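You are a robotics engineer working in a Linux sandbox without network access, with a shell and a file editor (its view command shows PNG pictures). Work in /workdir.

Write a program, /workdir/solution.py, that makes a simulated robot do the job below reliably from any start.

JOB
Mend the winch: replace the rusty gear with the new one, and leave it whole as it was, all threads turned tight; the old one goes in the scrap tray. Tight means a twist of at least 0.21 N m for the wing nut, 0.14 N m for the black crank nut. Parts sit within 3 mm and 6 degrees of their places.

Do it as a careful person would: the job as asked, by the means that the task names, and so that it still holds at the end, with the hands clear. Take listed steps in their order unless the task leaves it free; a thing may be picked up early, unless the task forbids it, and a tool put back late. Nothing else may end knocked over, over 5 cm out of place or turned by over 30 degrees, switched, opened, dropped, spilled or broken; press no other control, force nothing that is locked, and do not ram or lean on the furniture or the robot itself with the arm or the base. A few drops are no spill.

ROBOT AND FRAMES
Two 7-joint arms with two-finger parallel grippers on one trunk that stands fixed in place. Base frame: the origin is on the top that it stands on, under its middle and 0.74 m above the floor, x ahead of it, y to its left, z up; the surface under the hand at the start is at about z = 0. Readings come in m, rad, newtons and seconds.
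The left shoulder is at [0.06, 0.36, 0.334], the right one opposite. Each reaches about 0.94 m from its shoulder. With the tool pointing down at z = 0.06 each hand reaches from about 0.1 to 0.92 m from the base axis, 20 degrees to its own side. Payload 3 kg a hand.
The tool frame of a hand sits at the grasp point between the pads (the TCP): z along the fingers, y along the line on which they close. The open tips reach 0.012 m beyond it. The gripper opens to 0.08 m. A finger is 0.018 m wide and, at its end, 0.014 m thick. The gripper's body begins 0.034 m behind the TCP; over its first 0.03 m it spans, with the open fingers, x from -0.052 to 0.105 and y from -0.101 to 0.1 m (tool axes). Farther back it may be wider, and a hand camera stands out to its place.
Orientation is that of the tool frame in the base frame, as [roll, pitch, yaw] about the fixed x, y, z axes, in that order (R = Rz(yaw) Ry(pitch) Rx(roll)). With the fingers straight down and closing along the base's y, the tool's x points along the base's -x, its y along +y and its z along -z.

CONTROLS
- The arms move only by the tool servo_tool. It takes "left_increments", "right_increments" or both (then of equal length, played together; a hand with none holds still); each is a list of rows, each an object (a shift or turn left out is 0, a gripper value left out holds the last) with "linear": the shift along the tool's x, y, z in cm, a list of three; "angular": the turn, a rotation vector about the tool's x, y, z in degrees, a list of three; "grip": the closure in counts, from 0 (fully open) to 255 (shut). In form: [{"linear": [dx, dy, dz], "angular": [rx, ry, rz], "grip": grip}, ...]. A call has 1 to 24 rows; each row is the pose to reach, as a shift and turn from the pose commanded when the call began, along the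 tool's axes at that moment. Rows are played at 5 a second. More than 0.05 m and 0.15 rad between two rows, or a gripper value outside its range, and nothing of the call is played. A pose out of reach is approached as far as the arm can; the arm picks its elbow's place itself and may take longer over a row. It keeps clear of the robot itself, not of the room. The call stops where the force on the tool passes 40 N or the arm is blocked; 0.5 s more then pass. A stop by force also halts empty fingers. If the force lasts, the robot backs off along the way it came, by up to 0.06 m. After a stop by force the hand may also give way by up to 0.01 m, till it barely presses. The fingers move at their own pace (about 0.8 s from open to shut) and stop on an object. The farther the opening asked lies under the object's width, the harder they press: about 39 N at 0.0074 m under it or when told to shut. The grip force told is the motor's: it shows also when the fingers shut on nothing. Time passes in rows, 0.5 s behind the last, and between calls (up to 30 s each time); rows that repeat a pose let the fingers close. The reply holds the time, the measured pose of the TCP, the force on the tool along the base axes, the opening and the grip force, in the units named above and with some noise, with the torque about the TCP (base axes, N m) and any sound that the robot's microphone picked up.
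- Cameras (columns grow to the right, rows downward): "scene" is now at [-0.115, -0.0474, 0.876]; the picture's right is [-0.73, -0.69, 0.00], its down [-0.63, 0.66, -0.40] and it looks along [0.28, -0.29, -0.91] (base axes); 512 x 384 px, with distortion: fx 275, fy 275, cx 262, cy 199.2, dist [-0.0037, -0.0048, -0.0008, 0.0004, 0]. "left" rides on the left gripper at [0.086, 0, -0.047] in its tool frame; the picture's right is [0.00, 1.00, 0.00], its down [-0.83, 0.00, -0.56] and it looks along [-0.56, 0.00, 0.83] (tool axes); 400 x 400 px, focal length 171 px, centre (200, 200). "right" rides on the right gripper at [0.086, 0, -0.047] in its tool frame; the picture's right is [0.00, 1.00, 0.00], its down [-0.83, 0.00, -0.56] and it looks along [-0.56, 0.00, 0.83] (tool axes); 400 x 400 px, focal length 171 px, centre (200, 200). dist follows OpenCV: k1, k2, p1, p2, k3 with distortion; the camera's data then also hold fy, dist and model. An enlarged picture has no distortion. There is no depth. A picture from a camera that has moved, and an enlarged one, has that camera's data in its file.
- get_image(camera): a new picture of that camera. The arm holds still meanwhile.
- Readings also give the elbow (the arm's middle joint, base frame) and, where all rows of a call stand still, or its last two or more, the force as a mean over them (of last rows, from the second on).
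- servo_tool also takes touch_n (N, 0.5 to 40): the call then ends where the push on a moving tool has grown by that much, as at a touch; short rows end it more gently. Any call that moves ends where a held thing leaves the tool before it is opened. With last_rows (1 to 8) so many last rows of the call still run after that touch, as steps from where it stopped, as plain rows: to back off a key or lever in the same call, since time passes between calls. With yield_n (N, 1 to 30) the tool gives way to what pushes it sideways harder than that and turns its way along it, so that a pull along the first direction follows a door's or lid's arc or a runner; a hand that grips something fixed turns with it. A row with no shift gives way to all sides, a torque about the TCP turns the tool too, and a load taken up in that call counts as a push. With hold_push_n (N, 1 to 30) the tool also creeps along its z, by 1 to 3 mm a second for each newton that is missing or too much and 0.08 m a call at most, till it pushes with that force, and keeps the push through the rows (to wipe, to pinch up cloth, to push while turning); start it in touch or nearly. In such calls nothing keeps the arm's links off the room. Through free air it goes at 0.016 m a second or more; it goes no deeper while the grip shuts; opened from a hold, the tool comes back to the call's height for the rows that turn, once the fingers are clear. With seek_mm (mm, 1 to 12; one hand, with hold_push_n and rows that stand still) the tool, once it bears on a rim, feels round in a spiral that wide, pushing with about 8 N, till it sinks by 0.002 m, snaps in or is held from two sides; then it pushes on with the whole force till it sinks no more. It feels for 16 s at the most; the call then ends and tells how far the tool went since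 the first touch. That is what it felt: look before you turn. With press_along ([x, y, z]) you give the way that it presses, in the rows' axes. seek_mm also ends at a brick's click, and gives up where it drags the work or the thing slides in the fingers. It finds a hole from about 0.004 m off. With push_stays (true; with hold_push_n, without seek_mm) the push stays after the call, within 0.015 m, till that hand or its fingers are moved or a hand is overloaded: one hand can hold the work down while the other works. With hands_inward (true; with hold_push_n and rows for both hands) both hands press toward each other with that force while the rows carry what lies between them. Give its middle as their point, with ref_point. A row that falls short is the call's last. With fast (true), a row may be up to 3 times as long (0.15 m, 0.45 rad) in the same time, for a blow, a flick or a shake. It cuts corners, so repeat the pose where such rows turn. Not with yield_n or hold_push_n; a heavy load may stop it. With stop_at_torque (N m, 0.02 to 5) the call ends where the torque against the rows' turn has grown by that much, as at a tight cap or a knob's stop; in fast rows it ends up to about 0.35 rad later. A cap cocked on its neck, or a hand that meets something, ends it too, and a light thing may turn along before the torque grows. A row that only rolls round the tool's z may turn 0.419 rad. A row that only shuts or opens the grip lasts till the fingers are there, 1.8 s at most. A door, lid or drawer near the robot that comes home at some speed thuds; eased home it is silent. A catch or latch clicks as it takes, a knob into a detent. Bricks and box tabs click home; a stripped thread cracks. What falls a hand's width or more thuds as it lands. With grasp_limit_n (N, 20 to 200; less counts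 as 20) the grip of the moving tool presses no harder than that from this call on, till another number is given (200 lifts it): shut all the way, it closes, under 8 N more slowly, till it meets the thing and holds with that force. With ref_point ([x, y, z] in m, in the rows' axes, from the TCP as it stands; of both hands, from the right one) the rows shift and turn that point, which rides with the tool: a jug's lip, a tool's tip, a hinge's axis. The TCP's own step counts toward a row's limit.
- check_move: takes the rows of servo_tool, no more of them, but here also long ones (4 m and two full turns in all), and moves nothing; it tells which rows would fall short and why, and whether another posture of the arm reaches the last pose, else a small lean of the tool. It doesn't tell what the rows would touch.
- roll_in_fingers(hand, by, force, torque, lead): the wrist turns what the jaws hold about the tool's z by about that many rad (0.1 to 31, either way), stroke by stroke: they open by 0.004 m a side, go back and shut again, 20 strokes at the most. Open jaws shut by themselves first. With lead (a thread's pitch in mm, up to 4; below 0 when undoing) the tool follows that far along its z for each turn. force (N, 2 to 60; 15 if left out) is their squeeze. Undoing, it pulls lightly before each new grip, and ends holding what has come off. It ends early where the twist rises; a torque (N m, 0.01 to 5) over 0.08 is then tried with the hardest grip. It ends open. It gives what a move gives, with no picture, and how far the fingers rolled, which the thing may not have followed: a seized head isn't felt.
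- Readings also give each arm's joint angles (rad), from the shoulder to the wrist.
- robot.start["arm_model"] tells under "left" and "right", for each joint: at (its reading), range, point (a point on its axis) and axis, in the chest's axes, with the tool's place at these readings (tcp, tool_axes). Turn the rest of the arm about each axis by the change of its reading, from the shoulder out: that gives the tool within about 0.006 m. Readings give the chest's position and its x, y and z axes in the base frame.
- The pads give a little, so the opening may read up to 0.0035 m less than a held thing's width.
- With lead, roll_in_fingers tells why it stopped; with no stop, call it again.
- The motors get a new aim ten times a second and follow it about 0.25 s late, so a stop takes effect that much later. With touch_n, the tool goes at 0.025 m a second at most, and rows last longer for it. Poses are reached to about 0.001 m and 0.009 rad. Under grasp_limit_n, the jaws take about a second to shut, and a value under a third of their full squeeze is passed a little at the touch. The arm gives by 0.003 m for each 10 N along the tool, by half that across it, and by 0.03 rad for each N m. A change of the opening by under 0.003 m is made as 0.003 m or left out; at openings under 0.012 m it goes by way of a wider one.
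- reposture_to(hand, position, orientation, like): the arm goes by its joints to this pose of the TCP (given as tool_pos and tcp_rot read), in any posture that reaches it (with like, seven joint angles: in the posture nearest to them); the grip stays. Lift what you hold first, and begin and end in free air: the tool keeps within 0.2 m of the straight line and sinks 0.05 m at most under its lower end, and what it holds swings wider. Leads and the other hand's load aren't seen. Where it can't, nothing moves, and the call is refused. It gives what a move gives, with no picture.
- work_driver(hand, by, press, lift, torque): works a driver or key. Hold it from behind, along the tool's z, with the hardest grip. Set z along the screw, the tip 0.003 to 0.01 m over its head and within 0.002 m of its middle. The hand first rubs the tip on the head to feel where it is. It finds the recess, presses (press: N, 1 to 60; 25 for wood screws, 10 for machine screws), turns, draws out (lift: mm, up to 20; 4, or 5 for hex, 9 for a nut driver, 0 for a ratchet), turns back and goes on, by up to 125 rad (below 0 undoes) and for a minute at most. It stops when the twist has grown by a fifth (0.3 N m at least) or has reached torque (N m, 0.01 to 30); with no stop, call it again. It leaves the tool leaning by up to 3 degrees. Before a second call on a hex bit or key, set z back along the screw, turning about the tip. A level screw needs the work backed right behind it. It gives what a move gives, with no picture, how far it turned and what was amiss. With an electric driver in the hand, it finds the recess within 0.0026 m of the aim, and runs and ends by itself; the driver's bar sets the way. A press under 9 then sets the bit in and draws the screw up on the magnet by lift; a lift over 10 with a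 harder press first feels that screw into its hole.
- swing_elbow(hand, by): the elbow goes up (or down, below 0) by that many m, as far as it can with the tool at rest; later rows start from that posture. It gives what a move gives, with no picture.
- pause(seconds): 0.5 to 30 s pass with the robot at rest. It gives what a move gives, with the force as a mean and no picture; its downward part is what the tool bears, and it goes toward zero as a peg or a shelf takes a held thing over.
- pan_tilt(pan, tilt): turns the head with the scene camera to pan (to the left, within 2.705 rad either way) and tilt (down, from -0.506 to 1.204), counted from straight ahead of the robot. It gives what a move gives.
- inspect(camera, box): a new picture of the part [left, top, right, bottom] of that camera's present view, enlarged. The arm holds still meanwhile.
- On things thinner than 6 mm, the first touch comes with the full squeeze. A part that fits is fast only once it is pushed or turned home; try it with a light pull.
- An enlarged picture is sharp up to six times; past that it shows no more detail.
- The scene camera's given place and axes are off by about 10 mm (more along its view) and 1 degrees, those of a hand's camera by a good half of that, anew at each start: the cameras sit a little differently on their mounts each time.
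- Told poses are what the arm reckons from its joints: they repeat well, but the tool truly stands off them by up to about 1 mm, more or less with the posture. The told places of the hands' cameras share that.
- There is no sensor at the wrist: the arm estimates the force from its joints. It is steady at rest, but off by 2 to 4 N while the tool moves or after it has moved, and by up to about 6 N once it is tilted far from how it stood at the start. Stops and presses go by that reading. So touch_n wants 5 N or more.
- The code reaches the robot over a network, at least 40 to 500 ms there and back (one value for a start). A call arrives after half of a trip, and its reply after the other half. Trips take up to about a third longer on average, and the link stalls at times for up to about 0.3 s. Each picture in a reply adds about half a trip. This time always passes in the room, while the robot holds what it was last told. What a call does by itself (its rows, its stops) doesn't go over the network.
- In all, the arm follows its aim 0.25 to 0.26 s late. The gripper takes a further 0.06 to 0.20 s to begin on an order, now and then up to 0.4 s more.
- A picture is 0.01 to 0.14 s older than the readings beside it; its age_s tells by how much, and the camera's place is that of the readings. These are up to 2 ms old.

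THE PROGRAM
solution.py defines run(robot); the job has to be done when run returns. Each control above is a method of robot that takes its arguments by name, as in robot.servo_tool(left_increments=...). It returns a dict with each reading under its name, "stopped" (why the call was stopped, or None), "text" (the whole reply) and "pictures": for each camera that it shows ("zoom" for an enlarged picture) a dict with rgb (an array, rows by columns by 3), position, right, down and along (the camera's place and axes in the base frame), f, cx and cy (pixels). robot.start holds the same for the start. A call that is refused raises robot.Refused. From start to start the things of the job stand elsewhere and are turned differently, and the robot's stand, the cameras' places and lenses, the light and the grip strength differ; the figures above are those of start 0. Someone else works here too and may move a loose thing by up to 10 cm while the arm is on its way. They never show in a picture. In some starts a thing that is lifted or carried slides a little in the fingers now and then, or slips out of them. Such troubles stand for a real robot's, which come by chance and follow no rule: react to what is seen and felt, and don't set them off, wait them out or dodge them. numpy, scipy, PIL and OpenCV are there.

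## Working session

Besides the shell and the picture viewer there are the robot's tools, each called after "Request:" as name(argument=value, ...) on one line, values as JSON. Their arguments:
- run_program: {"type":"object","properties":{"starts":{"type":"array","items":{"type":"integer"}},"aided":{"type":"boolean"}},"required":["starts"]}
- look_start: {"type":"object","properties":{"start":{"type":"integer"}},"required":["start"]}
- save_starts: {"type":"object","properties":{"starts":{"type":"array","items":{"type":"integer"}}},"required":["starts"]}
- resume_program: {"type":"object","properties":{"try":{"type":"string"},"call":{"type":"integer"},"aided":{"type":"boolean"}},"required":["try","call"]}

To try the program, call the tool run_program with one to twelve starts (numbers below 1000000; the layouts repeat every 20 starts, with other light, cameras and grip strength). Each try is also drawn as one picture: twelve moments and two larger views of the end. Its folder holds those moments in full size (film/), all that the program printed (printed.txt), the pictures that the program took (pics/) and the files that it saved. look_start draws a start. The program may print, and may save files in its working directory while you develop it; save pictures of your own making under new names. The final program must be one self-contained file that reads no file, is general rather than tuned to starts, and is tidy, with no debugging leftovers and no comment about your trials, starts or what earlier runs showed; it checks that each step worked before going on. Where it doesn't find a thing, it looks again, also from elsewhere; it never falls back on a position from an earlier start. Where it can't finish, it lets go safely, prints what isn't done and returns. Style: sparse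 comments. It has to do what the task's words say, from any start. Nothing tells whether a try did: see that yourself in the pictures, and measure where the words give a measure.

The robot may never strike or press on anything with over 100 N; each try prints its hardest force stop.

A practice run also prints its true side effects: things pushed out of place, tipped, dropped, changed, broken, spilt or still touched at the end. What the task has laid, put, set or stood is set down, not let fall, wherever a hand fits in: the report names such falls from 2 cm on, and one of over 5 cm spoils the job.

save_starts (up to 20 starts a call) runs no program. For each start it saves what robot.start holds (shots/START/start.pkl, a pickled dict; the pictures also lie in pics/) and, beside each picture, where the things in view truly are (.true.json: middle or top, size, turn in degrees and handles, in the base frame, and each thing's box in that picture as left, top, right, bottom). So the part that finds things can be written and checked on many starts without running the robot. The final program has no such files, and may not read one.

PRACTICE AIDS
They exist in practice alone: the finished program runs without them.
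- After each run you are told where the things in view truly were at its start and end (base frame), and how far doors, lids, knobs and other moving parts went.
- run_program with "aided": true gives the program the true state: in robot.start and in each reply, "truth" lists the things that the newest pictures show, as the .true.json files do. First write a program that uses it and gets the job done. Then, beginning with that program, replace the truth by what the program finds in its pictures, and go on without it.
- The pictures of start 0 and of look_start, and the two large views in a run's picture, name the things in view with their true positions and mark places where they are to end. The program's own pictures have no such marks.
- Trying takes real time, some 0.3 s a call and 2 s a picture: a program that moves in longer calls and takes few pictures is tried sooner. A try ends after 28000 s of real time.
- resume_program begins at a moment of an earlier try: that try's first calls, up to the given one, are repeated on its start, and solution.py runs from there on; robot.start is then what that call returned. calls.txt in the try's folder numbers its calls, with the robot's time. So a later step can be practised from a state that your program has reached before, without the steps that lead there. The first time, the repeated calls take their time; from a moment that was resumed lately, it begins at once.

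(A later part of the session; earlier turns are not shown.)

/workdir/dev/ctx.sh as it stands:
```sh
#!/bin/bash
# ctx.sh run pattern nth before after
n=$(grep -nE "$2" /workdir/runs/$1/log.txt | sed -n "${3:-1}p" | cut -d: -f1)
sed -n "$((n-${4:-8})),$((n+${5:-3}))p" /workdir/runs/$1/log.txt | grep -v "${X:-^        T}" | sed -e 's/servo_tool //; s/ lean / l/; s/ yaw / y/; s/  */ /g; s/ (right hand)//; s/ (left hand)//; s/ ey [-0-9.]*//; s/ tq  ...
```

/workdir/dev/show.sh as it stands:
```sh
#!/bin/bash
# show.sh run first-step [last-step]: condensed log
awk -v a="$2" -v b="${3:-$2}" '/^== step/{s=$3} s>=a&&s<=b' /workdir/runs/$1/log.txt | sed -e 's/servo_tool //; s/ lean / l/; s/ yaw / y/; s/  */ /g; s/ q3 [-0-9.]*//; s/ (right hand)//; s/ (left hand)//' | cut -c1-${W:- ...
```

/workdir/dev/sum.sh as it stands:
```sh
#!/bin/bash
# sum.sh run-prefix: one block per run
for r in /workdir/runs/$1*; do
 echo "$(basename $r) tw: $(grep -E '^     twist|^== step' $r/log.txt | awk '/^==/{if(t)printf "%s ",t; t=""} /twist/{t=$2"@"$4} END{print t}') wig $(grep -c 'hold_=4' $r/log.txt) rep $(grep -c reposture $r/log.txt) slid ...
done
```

```bash
cd /workdir; dev/sum.sh 034; W=190 dev/show.sh 034_start158 2 | grep -vE "T (wing|black|rusty|new|winch (cover|crank|scrap)|scrap)" | cut -c1-190 | head -70
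```

```text
034_start141 tw: 0.38@-28 0.35@-25 0.38@-3  wig 1 rep 0 slid 0/3 short 30 minq  0.58  0.59  0.62   
034_start144 tw: 0.42@-33 0.42@-30 0.44@-17  wig 1 rep 0 slid 0/6 short 4 minq  0.51  0.58  0.58   
034_start153 tw: 0.38@-24 0.34@-20 0.41@-4  wig 1 rep 3 slid 0/6 short 0 minq  0.21  0.42  0.44   
034_start154 tw: 0.35@-23 0.40@-29 0.44@-3  wig 2 rep 1 slid 0/3 short 0 minq  0.62  0.62  0.68   limit at 42 N 
034_start157 tw: 0.34@-27 0.44@-31 0.38@-15  wig 1 rep 0 slid 0/3 short 0 minq  0.55  0.62  0.62   
034_start158 tw:  wig 0 rep 4 slid 1/3 short 24 minq  0.67  0.68  0.68   
== step 2 make_room after call 32
 > slide_winch 
 > choose winch 
 #33 check_move right=21 every row is in reach
 plan ('right', '[83.0 0.0 59.0] y180.0 l28.6', '[245.4 105.7 0.0] yaw -10.4 lean 0.0')
 > grasp right winch 
 #34 right=24 t66 [227.2 -162.1 146.8] y165.2 l27.1 f[2. 1. 0.] tq 0.20 w 60.0 q7 -2.67 q2 -0.34 ey -0.35
 #35 right=1 t66 [202.2 -160.1 135.2] y169.6 l28.6 f[ 2. -0. 0.] tq 0.20 w 60.0 q7 -2.72 q2 -0.33 ey -0.35
 #37 inspect camer=right box=[49, 64, 307, 322]
 match n3034 [121.8 -142.9 -0.1] y-10.3 l0.0 q 0.70 (0.6s)
 #38 right=1 t69 [203.2 -158.6 134.9] y169.6 l28.7 f[ 1. -1. -0.] tq 0.19 w 60.0 q7 -2.72 q2 -0.32 ey -0.35
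 #39 right=2 t70 [203.5 -158.2 83.7] y169.7 l28.6 f[ 2. -0. 1.] tq 0.14 w 60.0 q7 -2.81 q2 -0.08 ey -0.31
 #41 inspect camer=right box=[13, 80, 333, 400]
 match n3034 [120.6 -142.4 -0.1] y-10.4 l0.0 q 0.71 (0.6s)
 #42 right=1 t72 [202.6 -157.6 83.8] y169.7 l28.5 f[2. 0. 0.] tq 0.12 w 60.0 q7 -2.81 q2 -0.08 ey -0.31
 #43 right=8 touch=8 t74 [202.2 -158.2 58.7] y169.7 l28.5 f[ 1. -0. 2.] tq 0.18 w 60.0 q7 -2.88 q2 0.04 ey -0.29
 #44 right=1 t76 [202.3 -157.8 58.8] y169.7 l28.5 f[ 1. -0. 2.] tq 0.20 w 45.8 q7 -2.88 q2 0.04 ey -0.29
 #45 right=24 t82 [254.1 -57.9 58.5] y169.4 l28.3 f[ 2. 0. -1.] tq 0.13 w 0.0 q7 -2.66 q2 0.23 ey -0.26 STOP row 23: the held thing left the tool; the commanded pose is now the measured one
 T winch frame [0.148, -0.073, 0.055] y24.0 t0 z0.0
!! Trying again: the winch slipped out of the fingers
 > recover
 #46 right=1 t82 [254.1 -58.0 58.4] y169.4 l28.4 f[ 1. 0. -1.] tq 0.12 w 6.0 q7 -2.66 q2 0.23 ey -0.26
 #47 right=3 t84 [253.2 -58.8 134.6] y169.3 l28.3 f[ 2. -0. -1.] tq 0.07 w 6.0 q7 -2.57 q2 -0.02 ey -0.30
 > find winch
 #48 right=1 t84 [253.9 -59.3 145.3] y169.4 l28.3 f[ 2. -0. -2.] tq 0.02 w 6.0 q7 -2.56 q2 -0.05 ey -0.31
 #49 right=9 t87 [195.3 -45.8 199.7] y111.7 l0.3 f[ 2. -1. 0.] tq 0.06 w 6.0 q7 -1.12 q2 -0.50 ey -0.36
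 #50 swing_elbow hand=right by=0.2 t88 [195.2 -45.7 200.0] y112.0 l0.1 f[ 1. -1. 1.] tq 0.02 w 6.0 q7 -0.85 q2 -0.41 ey -0.40
 > guesses right winch 0.1200
 #52 inspect camer=right box=[33, 0, 399, 366]
 #54 inspect camer=right box=[32, 0, 398, 366]
 match n3034 [148.8 -73.8 0.0] y24.5 l0.0 q 0.82 (1.8s)
 #55 right=14 t96 [195.1 -45.9 200.5] y-150.5 l0.2 f[ 2. -2. 0.] tq 0.07 w 6.0 q7 -2.41 q2 -0.41 ey -0.42
 > second_look right winch 
 #57 inspect camer=right box=[78, 97, 268, 287]
 match n3034 [149.3 -73.3 -0.0] y24.6 l0.0 q 0.72 (2.6s)
 match n3034 [149.2 -73.5 -0.9] y24.5 l0.2 q 0.75 (2.5s)
 second 0.77 [149.3 -73.3 -0.0] y24.6 l0.0
 > slide_winch 
 > choose winch 
 plan ('right', '[83.0 0.0 59.0] y0.0 l34.4', '[274.3 51.7 -0.0] yaw 24.6 lean 0.0')
 > grasp right winch 
 #58 right=24 t108 [222.2 -39.9 135.0] y38.4 l31.6 f[ 1. -0. -1.] tq -0.07 w 60.0 q7 0.23 q2 0.10 ey -0.27
 #59 right=2 t109 [225.1 -39.1 134.7] y24.5 l34.4 f[0. 0. 0.] tq 0.01 w 60.0 q7 0.32 q2 0.11 ey -0.27
 #61 inspect camer=right box=[106, 10, 400, 304]
 match n3034 [148.4 -72.9 -0.0] y24.5 l0.0 q 0.72 (1.4s)
 #62 right=1 t112 [223.5 -39.5 134.6] y24.6 l34.4 f[1. 0. 0.] tq -0.03 w 60.0 q7 0.32 q2 0.11 ey -0.27
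 #63 right=2 t112 [223.9 -38.7 83.5] y24.6 l34.5 f[ 2. -1. 0.] tq 0.00 w 60.0 q7 0.28 q2 0.25 ey -0.23
 #65 inspect camer=right box=[32, 0, 400, 368]
 match n3034 [148.4 -73.1 0.0] y24.5 l0.0 q 0.73 (0.5s)
 #66 right=1 t115 [223.8 -38.9 83.9] y24.6 l34.4 f[ 2. -1. 1.] tq 0.03 w 60.0 q7 0.28 q2 0.24 ey -0.24
 #67 right=8 touch=8 t117 [224.0 -39.2 58.9] y24.6 l34.4 f[ 2. -0. -0.] tq 0.23 w 60.0 q7 0.27 q2 0.31 ey -0.22
 #68 right=1 t118 [223.9 -38.9 59.0] y24.6 l34.4 f[ 2. -0. 0.] tq 0.21 w 45.8 q7 0.27 q2 0.31 ey -0.22
 #69 right=24 t124 [303.0 41.1 57.9] y25.5 l35.1 f[-10. -11. -0.] tq 0.15 w 45.8 q7 0.31 q2 0.54 ey -0.18
 #70 right=12 t127 [345.4 83.2 57.6] y25.4 l35.1 f[-7. -9. 0.] tq 0.41 w 45.8 q7 0.33 q2 0.67 ey -0.16
 #71 right=1 t128 [345.5 83.2 57.6] y25.4 l35.1 f[ 1. -1. -0.] tq 0.02 w 60.0 q7 0.33 q2 0.67 ey -0.16
 #72 right=2 t129 [350.0 85.9 89.5] y24.5 l34.6 f[ 3. -1. -1.] tq -0.10 w 60.0 q7 0.35 q2 0.61 ey -0.17
 #74 inspect camer=right box=[54, 0, 400, 346]
 T winch frame [0.268, 0.046, 0.055] y26.0 t0 z0.0
 match n3034 [267.9 45.4 -0.3] y25.7 l0.7 q 0.68 (0.5s)
```

```bash
cd /workdir && W=190 dev/show.sh 034_start158 9 | grep -vE "^ T |match|inspect" | cut -c1-190 | head -60
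```

```text
== step 9 scrap after call 329
 > choose rusty gear 
 #330 check_move right=21 right hand would fall short: row 19, 20, 21 (row 19: joint 4 at its end (1 is at the shoulder); short by 0.024 m and 0.087 rad; another posture of the arm reach
 #331 check_move right=21 right hand would fall short: row 19, 20, 21 (row 19: joint 4 at its end (1 is at the shoulder); short by 0.027 m and 0.087 rad; another posture of the arm reach
 #332 check_move right=21 right hand would fall short: row 19, 20, 21 (row 19: joint 4 at its end (1 is at the shoulder); short by 0.021 m and 0.052 rad; another posture of the arm reach
 #333 check_move right=21 right hand would fall short: row 19, 20, 21 (row 19: joint 4 at its end (1 is at the shoulder); short by 0.021 m and 0.035 rad; another posture of the arm reach
 #334 check_move right=21 right hand would fall short: row 19, 20, 21 (row 19: joint 4 at its end (1 is at the shoulder); short by 0.023 m and 0.122 rad; another posture of the arm reach
 #335 check_move right=21 right hand would fall short: row 19, 20, 21 (row 19: joint 4 at its end (1 is at the shoulder); short by 0.024 m and 0.105 rad; another posture of the arm reach
 #336 check_move right=21 right hand would fall short: row 19, 20, 21 (row 19: joint 4 at its end (1 is at the shoulder); short by 0.022 m and 0.017 rad; another posture of the arm reach
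 #337 check_move right=21 right hand would fall short: row 19, 20, 21 (row 19: joint 4 at its end (1 is at the shoulder); short by 0.022 m and 0.0 rad; another posture of the arm reaches
 #338 check_move right=21 right hand would fall short: row 19, 20, 21 (row 19: joint 4 at its end (1 is at the shoulder); short by 0.022 m and 0.14 rad; another posture of the arm reache
 #339 check_move right=21 right hand would fall short: row 19, 20, 21 (row 19: joint 4 at its end (1 is at the shoulder); short by 0.022 m and 0.122 rad; another posture of the arm reach
 plan None
 > park rusty gear 
 > choose rusty gear 
 plan ('right', '[0.0 0.0 85.0] y90.0 l0.0', '[370.0 300.0 0.0] yaw 30.0 lean 0.0')
 > grasp right rusty gear 
 #340 right=3 t639 [320.5 -680.1 135.1] y0.2 l0.1 f[ 2. -1. 1.] tq -0.10 w 65.8 q7 -0.89 q2 -0.01 ey -0.42
 #341 right=24 t645 [299.7 -110.6 175.9] y100.0 l0.2 f[ 1. -2. 0.] tq 0.06 w 30.7 q7 -0.93 q2 -0.32 ey -0.38
 #342 right=6 t646 [294.6 58.8 133.6] y115.4 l0.3 f[ 0. -1. 1.] tq 0.08 w 30.7 q7 -0.93 q2 0.16 ey -0.25
 > trace_fitted rusty gear
 #345 right=1 t648 [294.8 58.5 134.5] y115.4 l0.1 f[-0. -1. 1.] tq 0.07 w 30.7 q7 -0.93 q2 0.15 ey -0.25
 #346 right=11 touch=8 t651 [294.8 58.5 96.1] y115.9 l0.1 f[ 2. -1. 3.] tq 0.09 w 30.7 q7 -0.92 q2 0.26 ey -0.23
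 #347 right=1 t652 [294.8 58.5 96.1] y115.9 l0.1 f[ 2. -1. 3.] tq 0.09 w 16.8 q7 -0.92 q2 0.26 ey -0.23
 > lift right rusty gear
 #348 right=23 touch=12 t658 [294.7 58.6 210.3] y115.8 l0.1 f[ 1. -1. -2.] tq 0.07 w 16.8 q7 -0.97 q2 -0.02 ey -0.29
 > set_down right 
 #349 right=11 t660 [363.9 283.2 111.1] y120.0 l0.2 f[ 2. -0. -2.] tq 0.09 w 16.8 q7 -0.91 q2 0.77 ey -0.11
 #350 right=1 t661 [364.0 282.9 111.1] y119.9 l0.2 f[ 2. -0. -2.] tq 0.09 w 16.8 q7 -0.91 q2 0.77 ey -0.12
 #351 right=1 t662 [363.9 282.9 111.1] y119.9 l0.2 f[ 2. -0. -2.] tq 0.08 w 16.8 q7 -0.91 q2 0.77 ey -0.12
 #352 right=10 t664 [294.7 57.3 210.5] y115.8 l0.1 f[ 1. -1. -2.] tq 0.21 w 16.8 q7 -0.97 q2 -0.02 ey -0.29
!! Trying again: the right arm fell short
 > recover
 > lift right rusty gear
 #353 right=4 touch=12 t666 [295.0 57.9 228.7] y115.8 l0.1 f[ 2. -1. -2.] tq 0.25 w 16.8 q7 -0.97 q2 -0.06 ey -0.30
 > choose rusty gear 
 #354 check_move right=21 right hand would fall short: row 19, 20, 21 (row 19: joint 4 at its end (1 is at the shoulder); short by 0.028 m and 0.105 rad; another posture of the arm reach
 #355 check_move right=21 right hand would fall short: row 19, 20, 21 (row 19: joint 4 at its end (1 is at the shoulder); short by 0.028 m and 0.087 rad; another posture of the arm reach
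 plan None
 > park rusty gear 
 > choose rusty gear 
 plan ('right', '[0.0 0.2 84.1] y90.0 l0.0', '[370.0 300.0 0.0] yaw 30.0 lean 0.0')
 > set_down right 
 #356 right=11 t669 [365.7 282.8 112.3] y119.6 l0.1 f[-1. -1. -3.] tq 0.19 w 16.8 q7 -0.91 q2 0.76 ey -0.12
 #357 right=1 t670 [365.6 282.5 112.4] y119.6 l0.0 f[-1. -1. -3.] tq 0.19 w 16.8 q7 -0.91 q2 0.76 ey -0.12
 #358 right=1 t670 [365.6 282.5 112.4] y119.6 l0.0 f[-1. -1. -3.] tq 0.16 w 16.8 q7 -0.91 q2 0.76 ey -0.12
 #359 right=10 t673 [294.3 56.0 228.3] y116.0 l0.4 f[ 0. -0. -2.] tq 0.03 w 16.8 q7 -0.98 q2 -0.06 ey -0.30
!! Trying again: the right arm fell short
 > recover
 > lift right rusty gear
 #360 right=4 touch=12 t674 [294.1 56.9 246.6] y116.0 l0.4 f[ 2. -2. -3.] tq -0.01 w 16.8 q7 -0.98 q2 -0.09 ey -0.31
 > choose rusty gear 
 #361 check_move right=21 right hand would fall short: row 19, 20, 21 (row 19: joint 4 at its end (1 is at the shoulder); short by 0.035 m and 0.14 rad; another posture of the arm reache
 #362 check_move right=21 right hand would fall short: row 19, 20, 21 (row 19: joint 4 at its end (1 is at the shoulder); short by 0.032 m and 0.087 rad; another posture of the arm reach
 plan None
 > park rusty gear 
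 > choose rusty gear 
 plan ('right', '[0.0 0.2 84.1] y90.0 l0.0', '[370.0 300.0 0.0] yaw 30.0 lean 0.0')
 > set_down right 
 #363 right=11 t677 [365.3 281.4 111.2] y119.4 l0.1 f[ 2. -2. -0.] tq 0.01 w 16.8 q7 -0.91 q2 0.76 ey -0.12
```

```bash
cd /workdir && for n in 1 2 3 4; do echo "--- $n"; X='T (wing|black|rusty|new|winch (cover|crank|scrap)|scrap)' W=150 dev/ctx.sh 034_start153 "Trying again" $n 22 0 | tail -12; done; grep -n "== step\|Trying" runs/034_start153/log.txt | grep -B1 Trying
```

```text
--- 1
 #45 left_=1 t94 [210.5 2.9 58.8] y-98.0 l34.0 f[ 1. 1. -0.] w 63.4 q3 0.65 q2 0.47
 #46 left_=1 t95 [211.3 4.8 89.6] y-99.9 l34.4 f[-1. 0. -0.] w 63.4 q3 0.69 q2 0.38
 #48 inspect camer=left box=[63, 0, 400, 337]
 T winch frame [0.208, 0.085, 0.055] y-87.0 t0 z0.0
 T winch cover plate [0.208, 0.085, 0.06] y-87.0 t0 z0.054
 T winch crank [0.244, 0.058, 0.106] y-87.0 t2 z0.08
 T wing nut [0.204, 0.161, 0.067] y-87.0 t0 z0.058 & [0.211, 0.009, 0.067] y-87.0 t0 z0.058
 T black crank nut [0.209, 0.056, 0.108] y-87.0 t0 z0.1
 T rusty gear [0.209, 0.056, 0.056] y-87.0 t0 z0.012
 match n3034 [217.2 88.1 -1.2] y-96.3 l0.5 q 0.19 (0.6s)
 match n3034 [207.5 85.4 -1.1] y-87.4 l0.5 q 0.43 (0.9s)
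!! Trying again: the winch is not where it was
--- 2
 #77 left_=1 t148 [203.5 3.3 58.0] y-105.7 l33.8 f[-0. 1. 1.] w 65.7 q3 0.47 q2 0.40
 #78 left_=1 t149 [206.2 7.2 88.3] y-107.4 l34.2 f[-0. 0. 1.] w 65.7 q3 0.51 q2 0.31
 #80 inspect camer=left box=[59, 0, 400, 341]
 T winch frame [0.206, 0.087, 0.055] y-91.0 t0 z0.0
 T winch cover plate [0.206, 0.087, 0.06] y-91.0 t0 z0.054
 T winch crank [0.241, 0.058, 0.106] y-90.0 t2 z0.08
 T wing nut [0.207, 0.163, 0.067] y-91.0 t0 z0.058 & [0.205, 0.011, 0.067] y-91.0 t0 z0.058
 T black crank nut [0.206, 0.058, 0.108] y-91.0 t0 z0.1
 T rusty gear [0.206, 0.058, 0.056] y-91.0 t0 z0.012
 match n3034 [223.7 84.2 -1.6] y-104.3 l0.5 q 0.15 (0.6s)
 match n3034 [206.1 86.7 -1.5] y-90.7 l0.5 q 0.51 (0.9s)
!! Trying again: the winch is not where it was
--- 3
 #322 right=2 t656 [210.1 155.6 133.4] y-151.2 l0.5 f[3. 1. 0.] w 18.5 q3 0.91 q2 0.47
 #323 right=24 t662 [209.7 155.5 133.4] y35.9 l0.4 f[2. 3. 0.] w 18.5 q3 0.40 q2 0.31
 #324 right=1 t663 [210.1 155.3 133.2] y28.6 l0.3 f[0. 3. 1.] w 18.5 q3 0.38 q2 0.30
 #326 inspect camer=right box=[0, 0, 269, 269]
 T wing nut [0.21, 0.155, 0.073] y-151.0 t0 z0.064 & [0.431, -0.26, 0.01] y-120.0 t0 z0.0
 match n2164 [211.9 80.0 0.0] y-89.1 l0.0 q 0.71 (0.4s)
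 > trace_fitted wing nut
 match n298 [210.6 156.0 64.2] y-151.7 l0.3 q 0.70 (0.1s)
 #327 right=1 t665 [210.6 155.5 133.1] y28.2 l0.3 f[2. 2. 1.] w 18.5 q3 0.38 q2 0.30
 #328 right=14 touch=8 t669 [210.4 155.8 86.0] y28.3 l0.3 f[3. 1. 0.] w 18.5 q3 0.33 q2 0.42
 #329 right=1 t670 [210.3 156.0 86.2] y28.3 l0.4 f[3. 2. 1.] w 13.7 q3 0.33 q2 0.42
!! Trying again: the fingers missed the wing nut
--- 4
 #713 right=1 t1321 [227.2 13.0 59.5] y123.6 l28.0 f[-0. 2. 2.] w 65.5 q3 -0.07 q2 0.25
 #714 right=1 t1322 [224.5 15.5 92.1] y126.2 l28.6 f[ 0. 2. -1.] w 65.5 q3 -0.07 q2 0.14
 #716 inspect camer=right box=[25, 94, 319, 388]
 T winch frame [0.203, 0.091, 0.055] y-74.0 t0 z0.0
 T new gear [0.211, 0.064, 0.056] y-78.0 t0 z0.012
 T winch cover plate [0.203, 0.092, 0.06] y-74.0 t0 z0.054
 T winch crank [0.246, 0.07, 0.106] y-79.0 t2 z0.08
 T wing nut [0.182, 0.165, 0.067] y21.0 t0 z0.058 & [0.224, 0.018, 0.068] y18.0 t0 z0.058
 T black crank nut [0.211, 0.064, 0.108] y101.0 t0 z0.1
 match n3034 [178.5 82.5 -0.8] y-54.7 l0.8 q 0.34 (0.7s)
 match n3034 [202.9 92.5 -0.7] y-75.0 l0.7 q 0.52 (1.1s)
!! Trying again: the winch is not where it was
43:== step 2 make_room after call 31
72:!! Trying again: the winch is not where it was
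124:!! Trying again: the winch is not where it was
--
416:== step 7 take_off wing nut after call 278
479:!! Trying again: the fingers missed the wing nut
--
986:== step 16 put_back after call 700
1019:!! Trying again: the winch is not where it was
```

```bash
cd /workdir && X='T (wing|black|rusty|new|winch (crank|scrap)|scrap)' W=170 dev/ctx.sh 034_start154 "Trying again" 2 26 14;  W=170 dev/ctx.sh 034_start154 "limit at" 1 4 1; grep -n "== step\|Trying" runs/034_start154/log.txt | grep -B1 Trying
```

```text
 #267 right=1 t534 [470.4 -180.1 50.1] y60.0 l0.3 f[-3. 2. 1.] w 2.2 q3 0.02 q2 0.33
 #268 right=11 touch=6 t537 [470.3 -179.5 23.8] y60.0 l0.3 f[-2. 1. 1.] w 2.2 q3 0.00 q2 0.41 STOP row 10: touch; line
 T wing nut [0.47, -0.18, 0.01] y-120.0 t0 z0.0 & [0.19, 0.06, 0.01] y-60.0 t0 z0.0
 #269 right=1 t538 [470.3 -179.5 23.8] y60.0 l0.3 f[-2. 1. 1.] w 16.3 q3 0.00 q2 0.41
 #270 right=1 t539 [470.1 -179.5 53.3] y60.0 l0.2 f[-2. 2. -0.] w 16.3 q3 0.00 q2 0.32
 #272 inspect camer=right box=[139, 167, 269, 297]
 match n298 [469.9 -179.8 0.0] y59.5 l0.0 q 0.82 (0.1s)
== step 8 take_off cover plate after call 272
 > park cover plate 
 > choose cover plate 
 plan ('right', '[-30.0 0.0 15.5] y180.0 l0.0', '[450.0 -300.0 0.0] yaw -120.0 lean 0.0')
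 > grasp right cover plate 
 #273 right=3 t542 [470.2 -180.6 134.9] y59.9 l0.3 f[-2. 1. 0.] w 16.3 q3 0.01 q2 0.08
 #274 right=19 t546 [311.5 281.2 137.6] y96.4 l0.4 f[-2. 0. 2.] w 65.9 q3 0.28 q2 0.68
 #276 inspect camer=right box=[68, 0, 343, 275]
 match n1866 [314.3 251.3 0.0] y-83.6 l0.0 q 0.74 (0.4s)
 > trace_fitted cover plate
 match n1074 [314.3 251.2 54.3] y-83.6 l0.4 q 0.86 (0.2s)
 #277 right=1 t549 [311.6 280.8 137.7] y96.4 l0.4 f[-2. 0. 2.] w 65.9 q3 0.28 q2 0.67
 #278 right=2 t550 [310.8 281.1 97.1] y96.4 l0.4 f[-1. 1. 3.] w 65.9 q3 0.27 q2 0.74
 #280 inspect camer=right box=[0, 0, 400, 400]
 match n1866 [314.3 251.6 0.1] y-83.6 l0.0 q 0.70 (0.3s)
 > trace_fitted cover plate
 match n1074 [314.3 251.6 54.4] y-83.6 l0.2 q 0.90 (0.2s)
 #281 right=1 t552 [310.8 281.0 97.2] y96.4 l0.4 f[-1. 1. 3.] w 65.9 q3 0.27 q2 0.74
 #282 right=8 touch=8 t555 [311.1 281.5 72.3] y96.4 l0.4 f[-2. 1. 4.] w 65.9 q3 0.26 q2 0.79
!! Trying again: the fingers came down on something beside the cover plate
 > recover
 #283 right=1 t556 [311.2 281.4 72.4] y96.4 l0.4 f[-2. 1. 4.] w 71.8 q3 0.26 q2 0.79
 #284 right=3 t557 [310.8 281.1 135.2] y96.4 l0.4 f[-2. 1. 3.] w 71.8 q3 0.29 q2 0.68
 > park cover plate 
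 > choose cover plate 
 plan ('right', '[-30.0 0.0 15.5] y180.0 l0.0', '[450.0 -300.0 0.0] yaw -120.0 lean 0.0')
 > grasp right cover plate 
 #285 right=1 t558 [310.8 281.2 135.1] y96.4 l0.3 f[-2. 1. 3.] w 65.9 q3 0.28 q2 0.68
 #287 inspect camer=right box=[69, 0, 346, 277]
 match n1866 [314.4 251.3 0.1] y-83.6 l0.0 q 0.71 (0.4s)
 > trace_fitted cover plate
 match n1074 [314.4 251.2 54.6] y-83.6 l0.4 q 0.86 (0.2s)
 #288 right=1 t561 [310.6 280.4 134.9] y96.4 l0.3 f[-2. 1. 3.] w 65.9 q3 0.28 q2 0.67
 #289 right=2 t562 [310.9 280.8 94.3] y96.4 l0.2 f[-1. 1. 2.] w 65.9 q3 0.27 q2 0.74
 nominal q 0.62 [269.2 -166.4 32.2] y-117.7 l0.0
 match n228 [269.2 -165.9 32.4] y-117.7 l0.8 q 0.63 (0.2s)
 hold [-0.1 -0.1 86.7] y-150.0 l0.2 slid False change [-0. 0. -0.] [0. 0. 0.] world [269.3 -166.7 31.9] yaw -117.7 lean 0.0
 #325 right=1 t616 [269.3 -166.6 118.6] y92.3 l0.2 f[-3. 2. -1.] w 16.6 q3 1.04 q2 -0.42
 #326 right=11 touch=6 t619 [269.4 -166.3 90.7] y92.3 l0.3 f[-0. 1. -0.] w 17.0 q3 1.15 q2 -0.21 STOP row 11:  limit at 42 N 
39:== step 2 make_room after call 29
67:!! Trying again: the winch did not follow the hand
--
398:== step 8 take_off cover plate after call 272
417:!! Trying again: the fingers came down on something beside the cover plate
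```

```bash
cd /workdir && for r in runs/034* runs/031* runs/030*; do echo -n "$(basename $r): "; awk '/^== step/{s=$3; if(s==6||s==7) printf "| "} (s==6||s==7) && /trace_fitted wing/{getline; split($0,a,"[][]"); split(a[2],b," "); printf "%s ", b[3]}' $r/log.txt; echo; done; W=120 dev/show.sh 034_start153 7 | grep -vE "T (black|rusty|new|winch|scrap)|match n[0-9]{4}|inspect" | sed -n 8,62p
```

```text
034_start141: | | 
034_start144: | | 
034_start153: | | 
034_start154: | | 
034_start157: | | 
034_start158: | | 
031_start121: | | 
031_start123: | | 
031_start124: | | 
031_start128: | | 
031_start131: | | 
031_start133: | | 
031_start134: | | 
031_start137: | | 
031_start138: | | 
031_start139: | | 
030_start120: | | 
030_start126: | | 
030_start127: | | 
030_start129: | | 
030_start135: | | 
030_start138: 
 #284 right=1 t558 [211.9 155.9 133.1] y91.5 l0.4 f[2. 1. 2.] tq -0.13 w 16.6 q7 -0.04 q2 0.36 ey -0.22
 #285 right=16 touch=8 t562 [212.3 156.0 81.1] y91.5 l0.4 f[1. 2. 2.] tq -0.04 w 16.6 q7 0.04 q2 0.48 ey -0.19
 #286 right=1 t563 [210.6 156.0 81.0] y91.5 l0.3 f[-2. 2. 1.] tq -0.13 w 2.5 q7 0.04 q2 0.48 ey -0.19
 #287 right=7 t565 [210.5 155.6 81.2] y-151.1 l0.3 f[3. 1. 1.] tq -0.09 w 2.5 q7 -1.78 q2 0.65 ey -0.22
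 #288 right=15 t569 [210.8 155.5 81.3] y28.9 l0.3 f[1. 1. 3.] tq -0.07 w 13.4 q7 1.01 q2 0.43 ey -0.18
 #289 right=12 t572 [210.3 155.6 81.7] y-122.2 l0.4 f[2. 1. 0.] tq -0.16 w 13.9 q7 -2.23 q2 0.72 ey -0.23
 #290 right=15 t576 [210.8 155.5 81.7] y28.7 l0.6 f[ 2. -0. 1.] tq -0.14 w 13.4 q7 1.02 q2 0.43 ey -0.18
 #291 right=12 t578 [210.7 155.8 82.2] y-122.2 l0.2 f[1. 0. 1.] tq -0.19 w 13.9 q7 -2.24 q2 0.72 ey -0.23
 #292 right=15 t582 [210.8 155.8 82.5] y28.8 l0.5 f[0. 0. 5.] tq -0.11 w 13.4 q7 1.03 q2 0.44 ey -0.19
 #293 right=12 t585 [210.8 156.0 82.8] y-122.3 l0.1 f[2. 2. 2.] tq -0.17 w 13.7 q7 -2.23 q2 0.73 ey -0.23
 #294 right=15 t589 [210.7 155.6 83.0] y28.8 l0.4 f[0. 1. 1.] tq -0.09 w 13.4 q7 1.03 q2 0.44 ey -0.18
 #295 right=12 t592 [210.2 155.7 83.2] y-122.3 l0.4 f[3. 1. 1.] tq -0.13 w 13.9 q7 -2.23 q2 0.73 ey -0.23
 #296 right=15 t596 [210.3 155.7 83.2] y28.9 l0.2 f[-2. 2. 3.] tq -0.05 w 13.4 q7 1.03 q2 0.44 ey -0.19
 #297 right=12 t598 [210.7 155.9 84.0] y-122.4 l0.5 f[0. 2. 3.] tq -0.27 w 13.9 q7 -2.22 q2 0.73 ey -0.23
 #298 right=15 t602 [210.4 155.4 83.9] y28.8 l0.1 f[1. 1. 3.] tq -0.02 w 13.4 q7 1.04 q2 0.44 ey -0.19
 #299 right=12 t605 [210.2 155.6 84.3] y-122.4 l0.6 f[0. 2. 0.] tq -0.21 w 13.9 q7 -2.20 q2 0.75 ey -0.23
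 #300 right=15 t609 [210.8 155.5 84.4] y28.9 l0.1 f[-0. 2. 3.] tq -0.07 w 13.7 q7 1.04 q2 0.44 ey -0.19
 #301 right=12 t612 [210.5 155.8 84.6] y-122.1 l0.6 f[2. 1. 4.] tq -0.26 w 13.9 q7 -2.21 q2 0.75 ey -0.23
 #302 right=15 t615 [210.3 155.4 84.8] y28.8 l0.5 f[3. 0. 2.] tq -0.08 w 13.4 q7 1.06 q2 0.44 ey -0.19
 #303 right=12 t618 [210.4 155.5 85.3] y-122.1 l0.4 f[ 1. 4. -1.] tq -0.20 w 13.9 q7 -2.21 q2 0.75 ey -0.23
 #304 right=15 t622 [210.1 155.6 85.2] y28.7 l0.5 f[2. 0. 3.] tq 0.12 w 13.4 q7 1.08 q2 0.45 ey -0.19
 #305 right=12 t625 [210.4 155.7 86.0] y-122.1 l0.2 f[2. 0. 1.] tq -0.10 w 13.9 q7 -2.21 q2 0.77 ey -0.24
 #306 right=15 t629 [210.4 155.6 85.8] y28.8 l0.4 f[1. 0. 4.] tq -0.12 w 13.4 q7 1.07 q2 0.44 ey -0.19
 #307 right=12 t632 [210.4 155.8 86.4] y-122.5 l0.4 f[2. 0. 1.] tq -0.12 w 13.9 q7 -2.20 q2 0.76 ey -0.23
 #308 right=1 t633 [210.3 155.8 86.4] y-122.5 l0.4 f[2. 1. 1.] tq -0.15 w 18.9 q7 -2.20 q2 0.76 ey -0.23
 > grasp right wing nut 
 #309 right=2 t634 [210.3 155.1 133.6] y-122.5 l0.4 f[2. 1. 1.] tq -0.26 w 18.9 q7 -2.25 q2 0.70 ey -0.26
 #310 right=24 t639 [210.8 155.4 133.1] y64.4 l0.5 f[ 1. 2. -0.] tq -0.17 w 15.8 q7 0.45 q2 0.37 ey -0.22
 #311 right=5 t641 [210.4 155.6 133.1] y28.6 l0.4 f[ 2. 1. -1.] tq -0.26 w 15.8 q7 1.01 q2 0.34 ey -0.21
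 #312 swing_elbow hand=right by=0.2 t642 [210.3 155.7 133.3] y28.9 l0.3 f[1. 1. 1.] tq -0.19 w 15.8 q7 0.89 q2 0.29 ey -
 T wing nut [0.21, 0.155, 0.073] y28.0 t0 z0.063 & [0.431, -0.26, 0.01] y-120.0 t0 z0.0
 > trace_fitted wing nut
 match n298 [210.4 155.9 63.7] y-151.3 l0.4 q 0.70 (0.1s)
 #315 right=1 t645 [210.3 155.6 133.1] y28.8 l0.3 f[1. 1. 1.] tq -0.18 w 15.8 q7 0.89 q2 0.29 ey -0.21
 #316 right=14 touch=8 t648 [210.4 155.9 86.0] y28.9 l0.3 f[2. 1. 1.] tq -0.12 w 15.8 q7 0.94 q2 0.41 ey -0.18
 #317 right=1 t649 [211.1 156.2 88.0] y28.9 l0.5 f[3. 1. 5.] tq -0.24 w 2.3 q7 0.94 q2 0.40 ey -0.18
 #318 right=10 t652 [210.4 155.9 88.2] y-151.2 l0.5 f[-0. 2. 8.] tq -0.27 w 2.3 q7 -1.86 q2 0.56 ey -0.21
 #319 right=2 t653 [210.4 155.9 88.2] y-151.2 l0.5 f[ 1. 4. -1.] tq -0.27 w 2.3 q7 -1.86 q2 0.56 ey -0.21
 #320 right=1 t654 [210.4 156.0 88.2] y-151.2 l0.5 f[-0. 1. 7.] tq -0.28 w 2.3 q7 -1.86 q2 0.56 ey -0.21
 #321 right=1 t655 [210.4 155.9 88.1] y-151.2 l0.5 f[1. 3. 2.] tq -0.25 w 18.5 q7 -1.86 q2 0.56 ey -0.21
 > grasp right wing nut 
 #322 right=2 t656 [210.1 155.6 133.4] y-151.2 l0.5 f[3. 1. 0.] tq -0.29 w 18.5 q7 -1.94 q2 0.47 ey -0.23
 #323 right=24 t662 [209.7 155.5 133.4] y35.9 l0.4 f[2. 3. 0.] tq -0.23 w 18.5 q7 0.82 q2 0.31 ey -0.21
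 #324 right=1 t663 [210.1 155.3 133.2] y28.6 l0.3 f[0. 3. 1.] tq -0.15 w 18.5 q7 0.94 q2 0.30 ey -0.21
 T wing nut [0.21, 0.155, 0.073] y-151.0 t0 z0.064 & [0.431, -0.26, 0.01] y-120.0 t0 z0.0
 > trace_fitted wing nut
 match n298 [210.6 156.0 64.2] y-151.7 l0.3 q 0.70 (0.1s)
 #327 right=1 t665 [210.6 155.5 133.1] y28.2 l0.3 f[2. 2. 1.] tq -0.11 w 18.5 q7 0.94 q2 0.30 ey -0.21
 #328 right=14 touch=8 t669 [210.4 155.8 86.0] y28.3 l0.3 f[3. 1. 0.] tq -0.10 w 18.5 q7 1.00 q2 0.42 ey -0.18
 #329 right=1 t670 [210.3 156.0 86.2] y28.3 l0.4 f[3. 2. 1.] tq -0.09 w 13.7 q7 1.00 q2 0.42 ey -0.18
!! Trying again: the fingers missed the wing nut
 > recover
 #330 right=1 t671 [210.3 156.0 86.2] y28.3 l0.3 f[3. 2. 1.] tq -0.08 w 19.7 q7 1.00 q2 0.42 ey -0.18
 #331 right=2 t672 [210.4 155.4 135.5] y28.2 l0.4 f[ 2. -0. 0.] tq -0.32 w 19.7 q7 0.94 q2 0.30 ey -0.21
 > grasp right wing nut 
```

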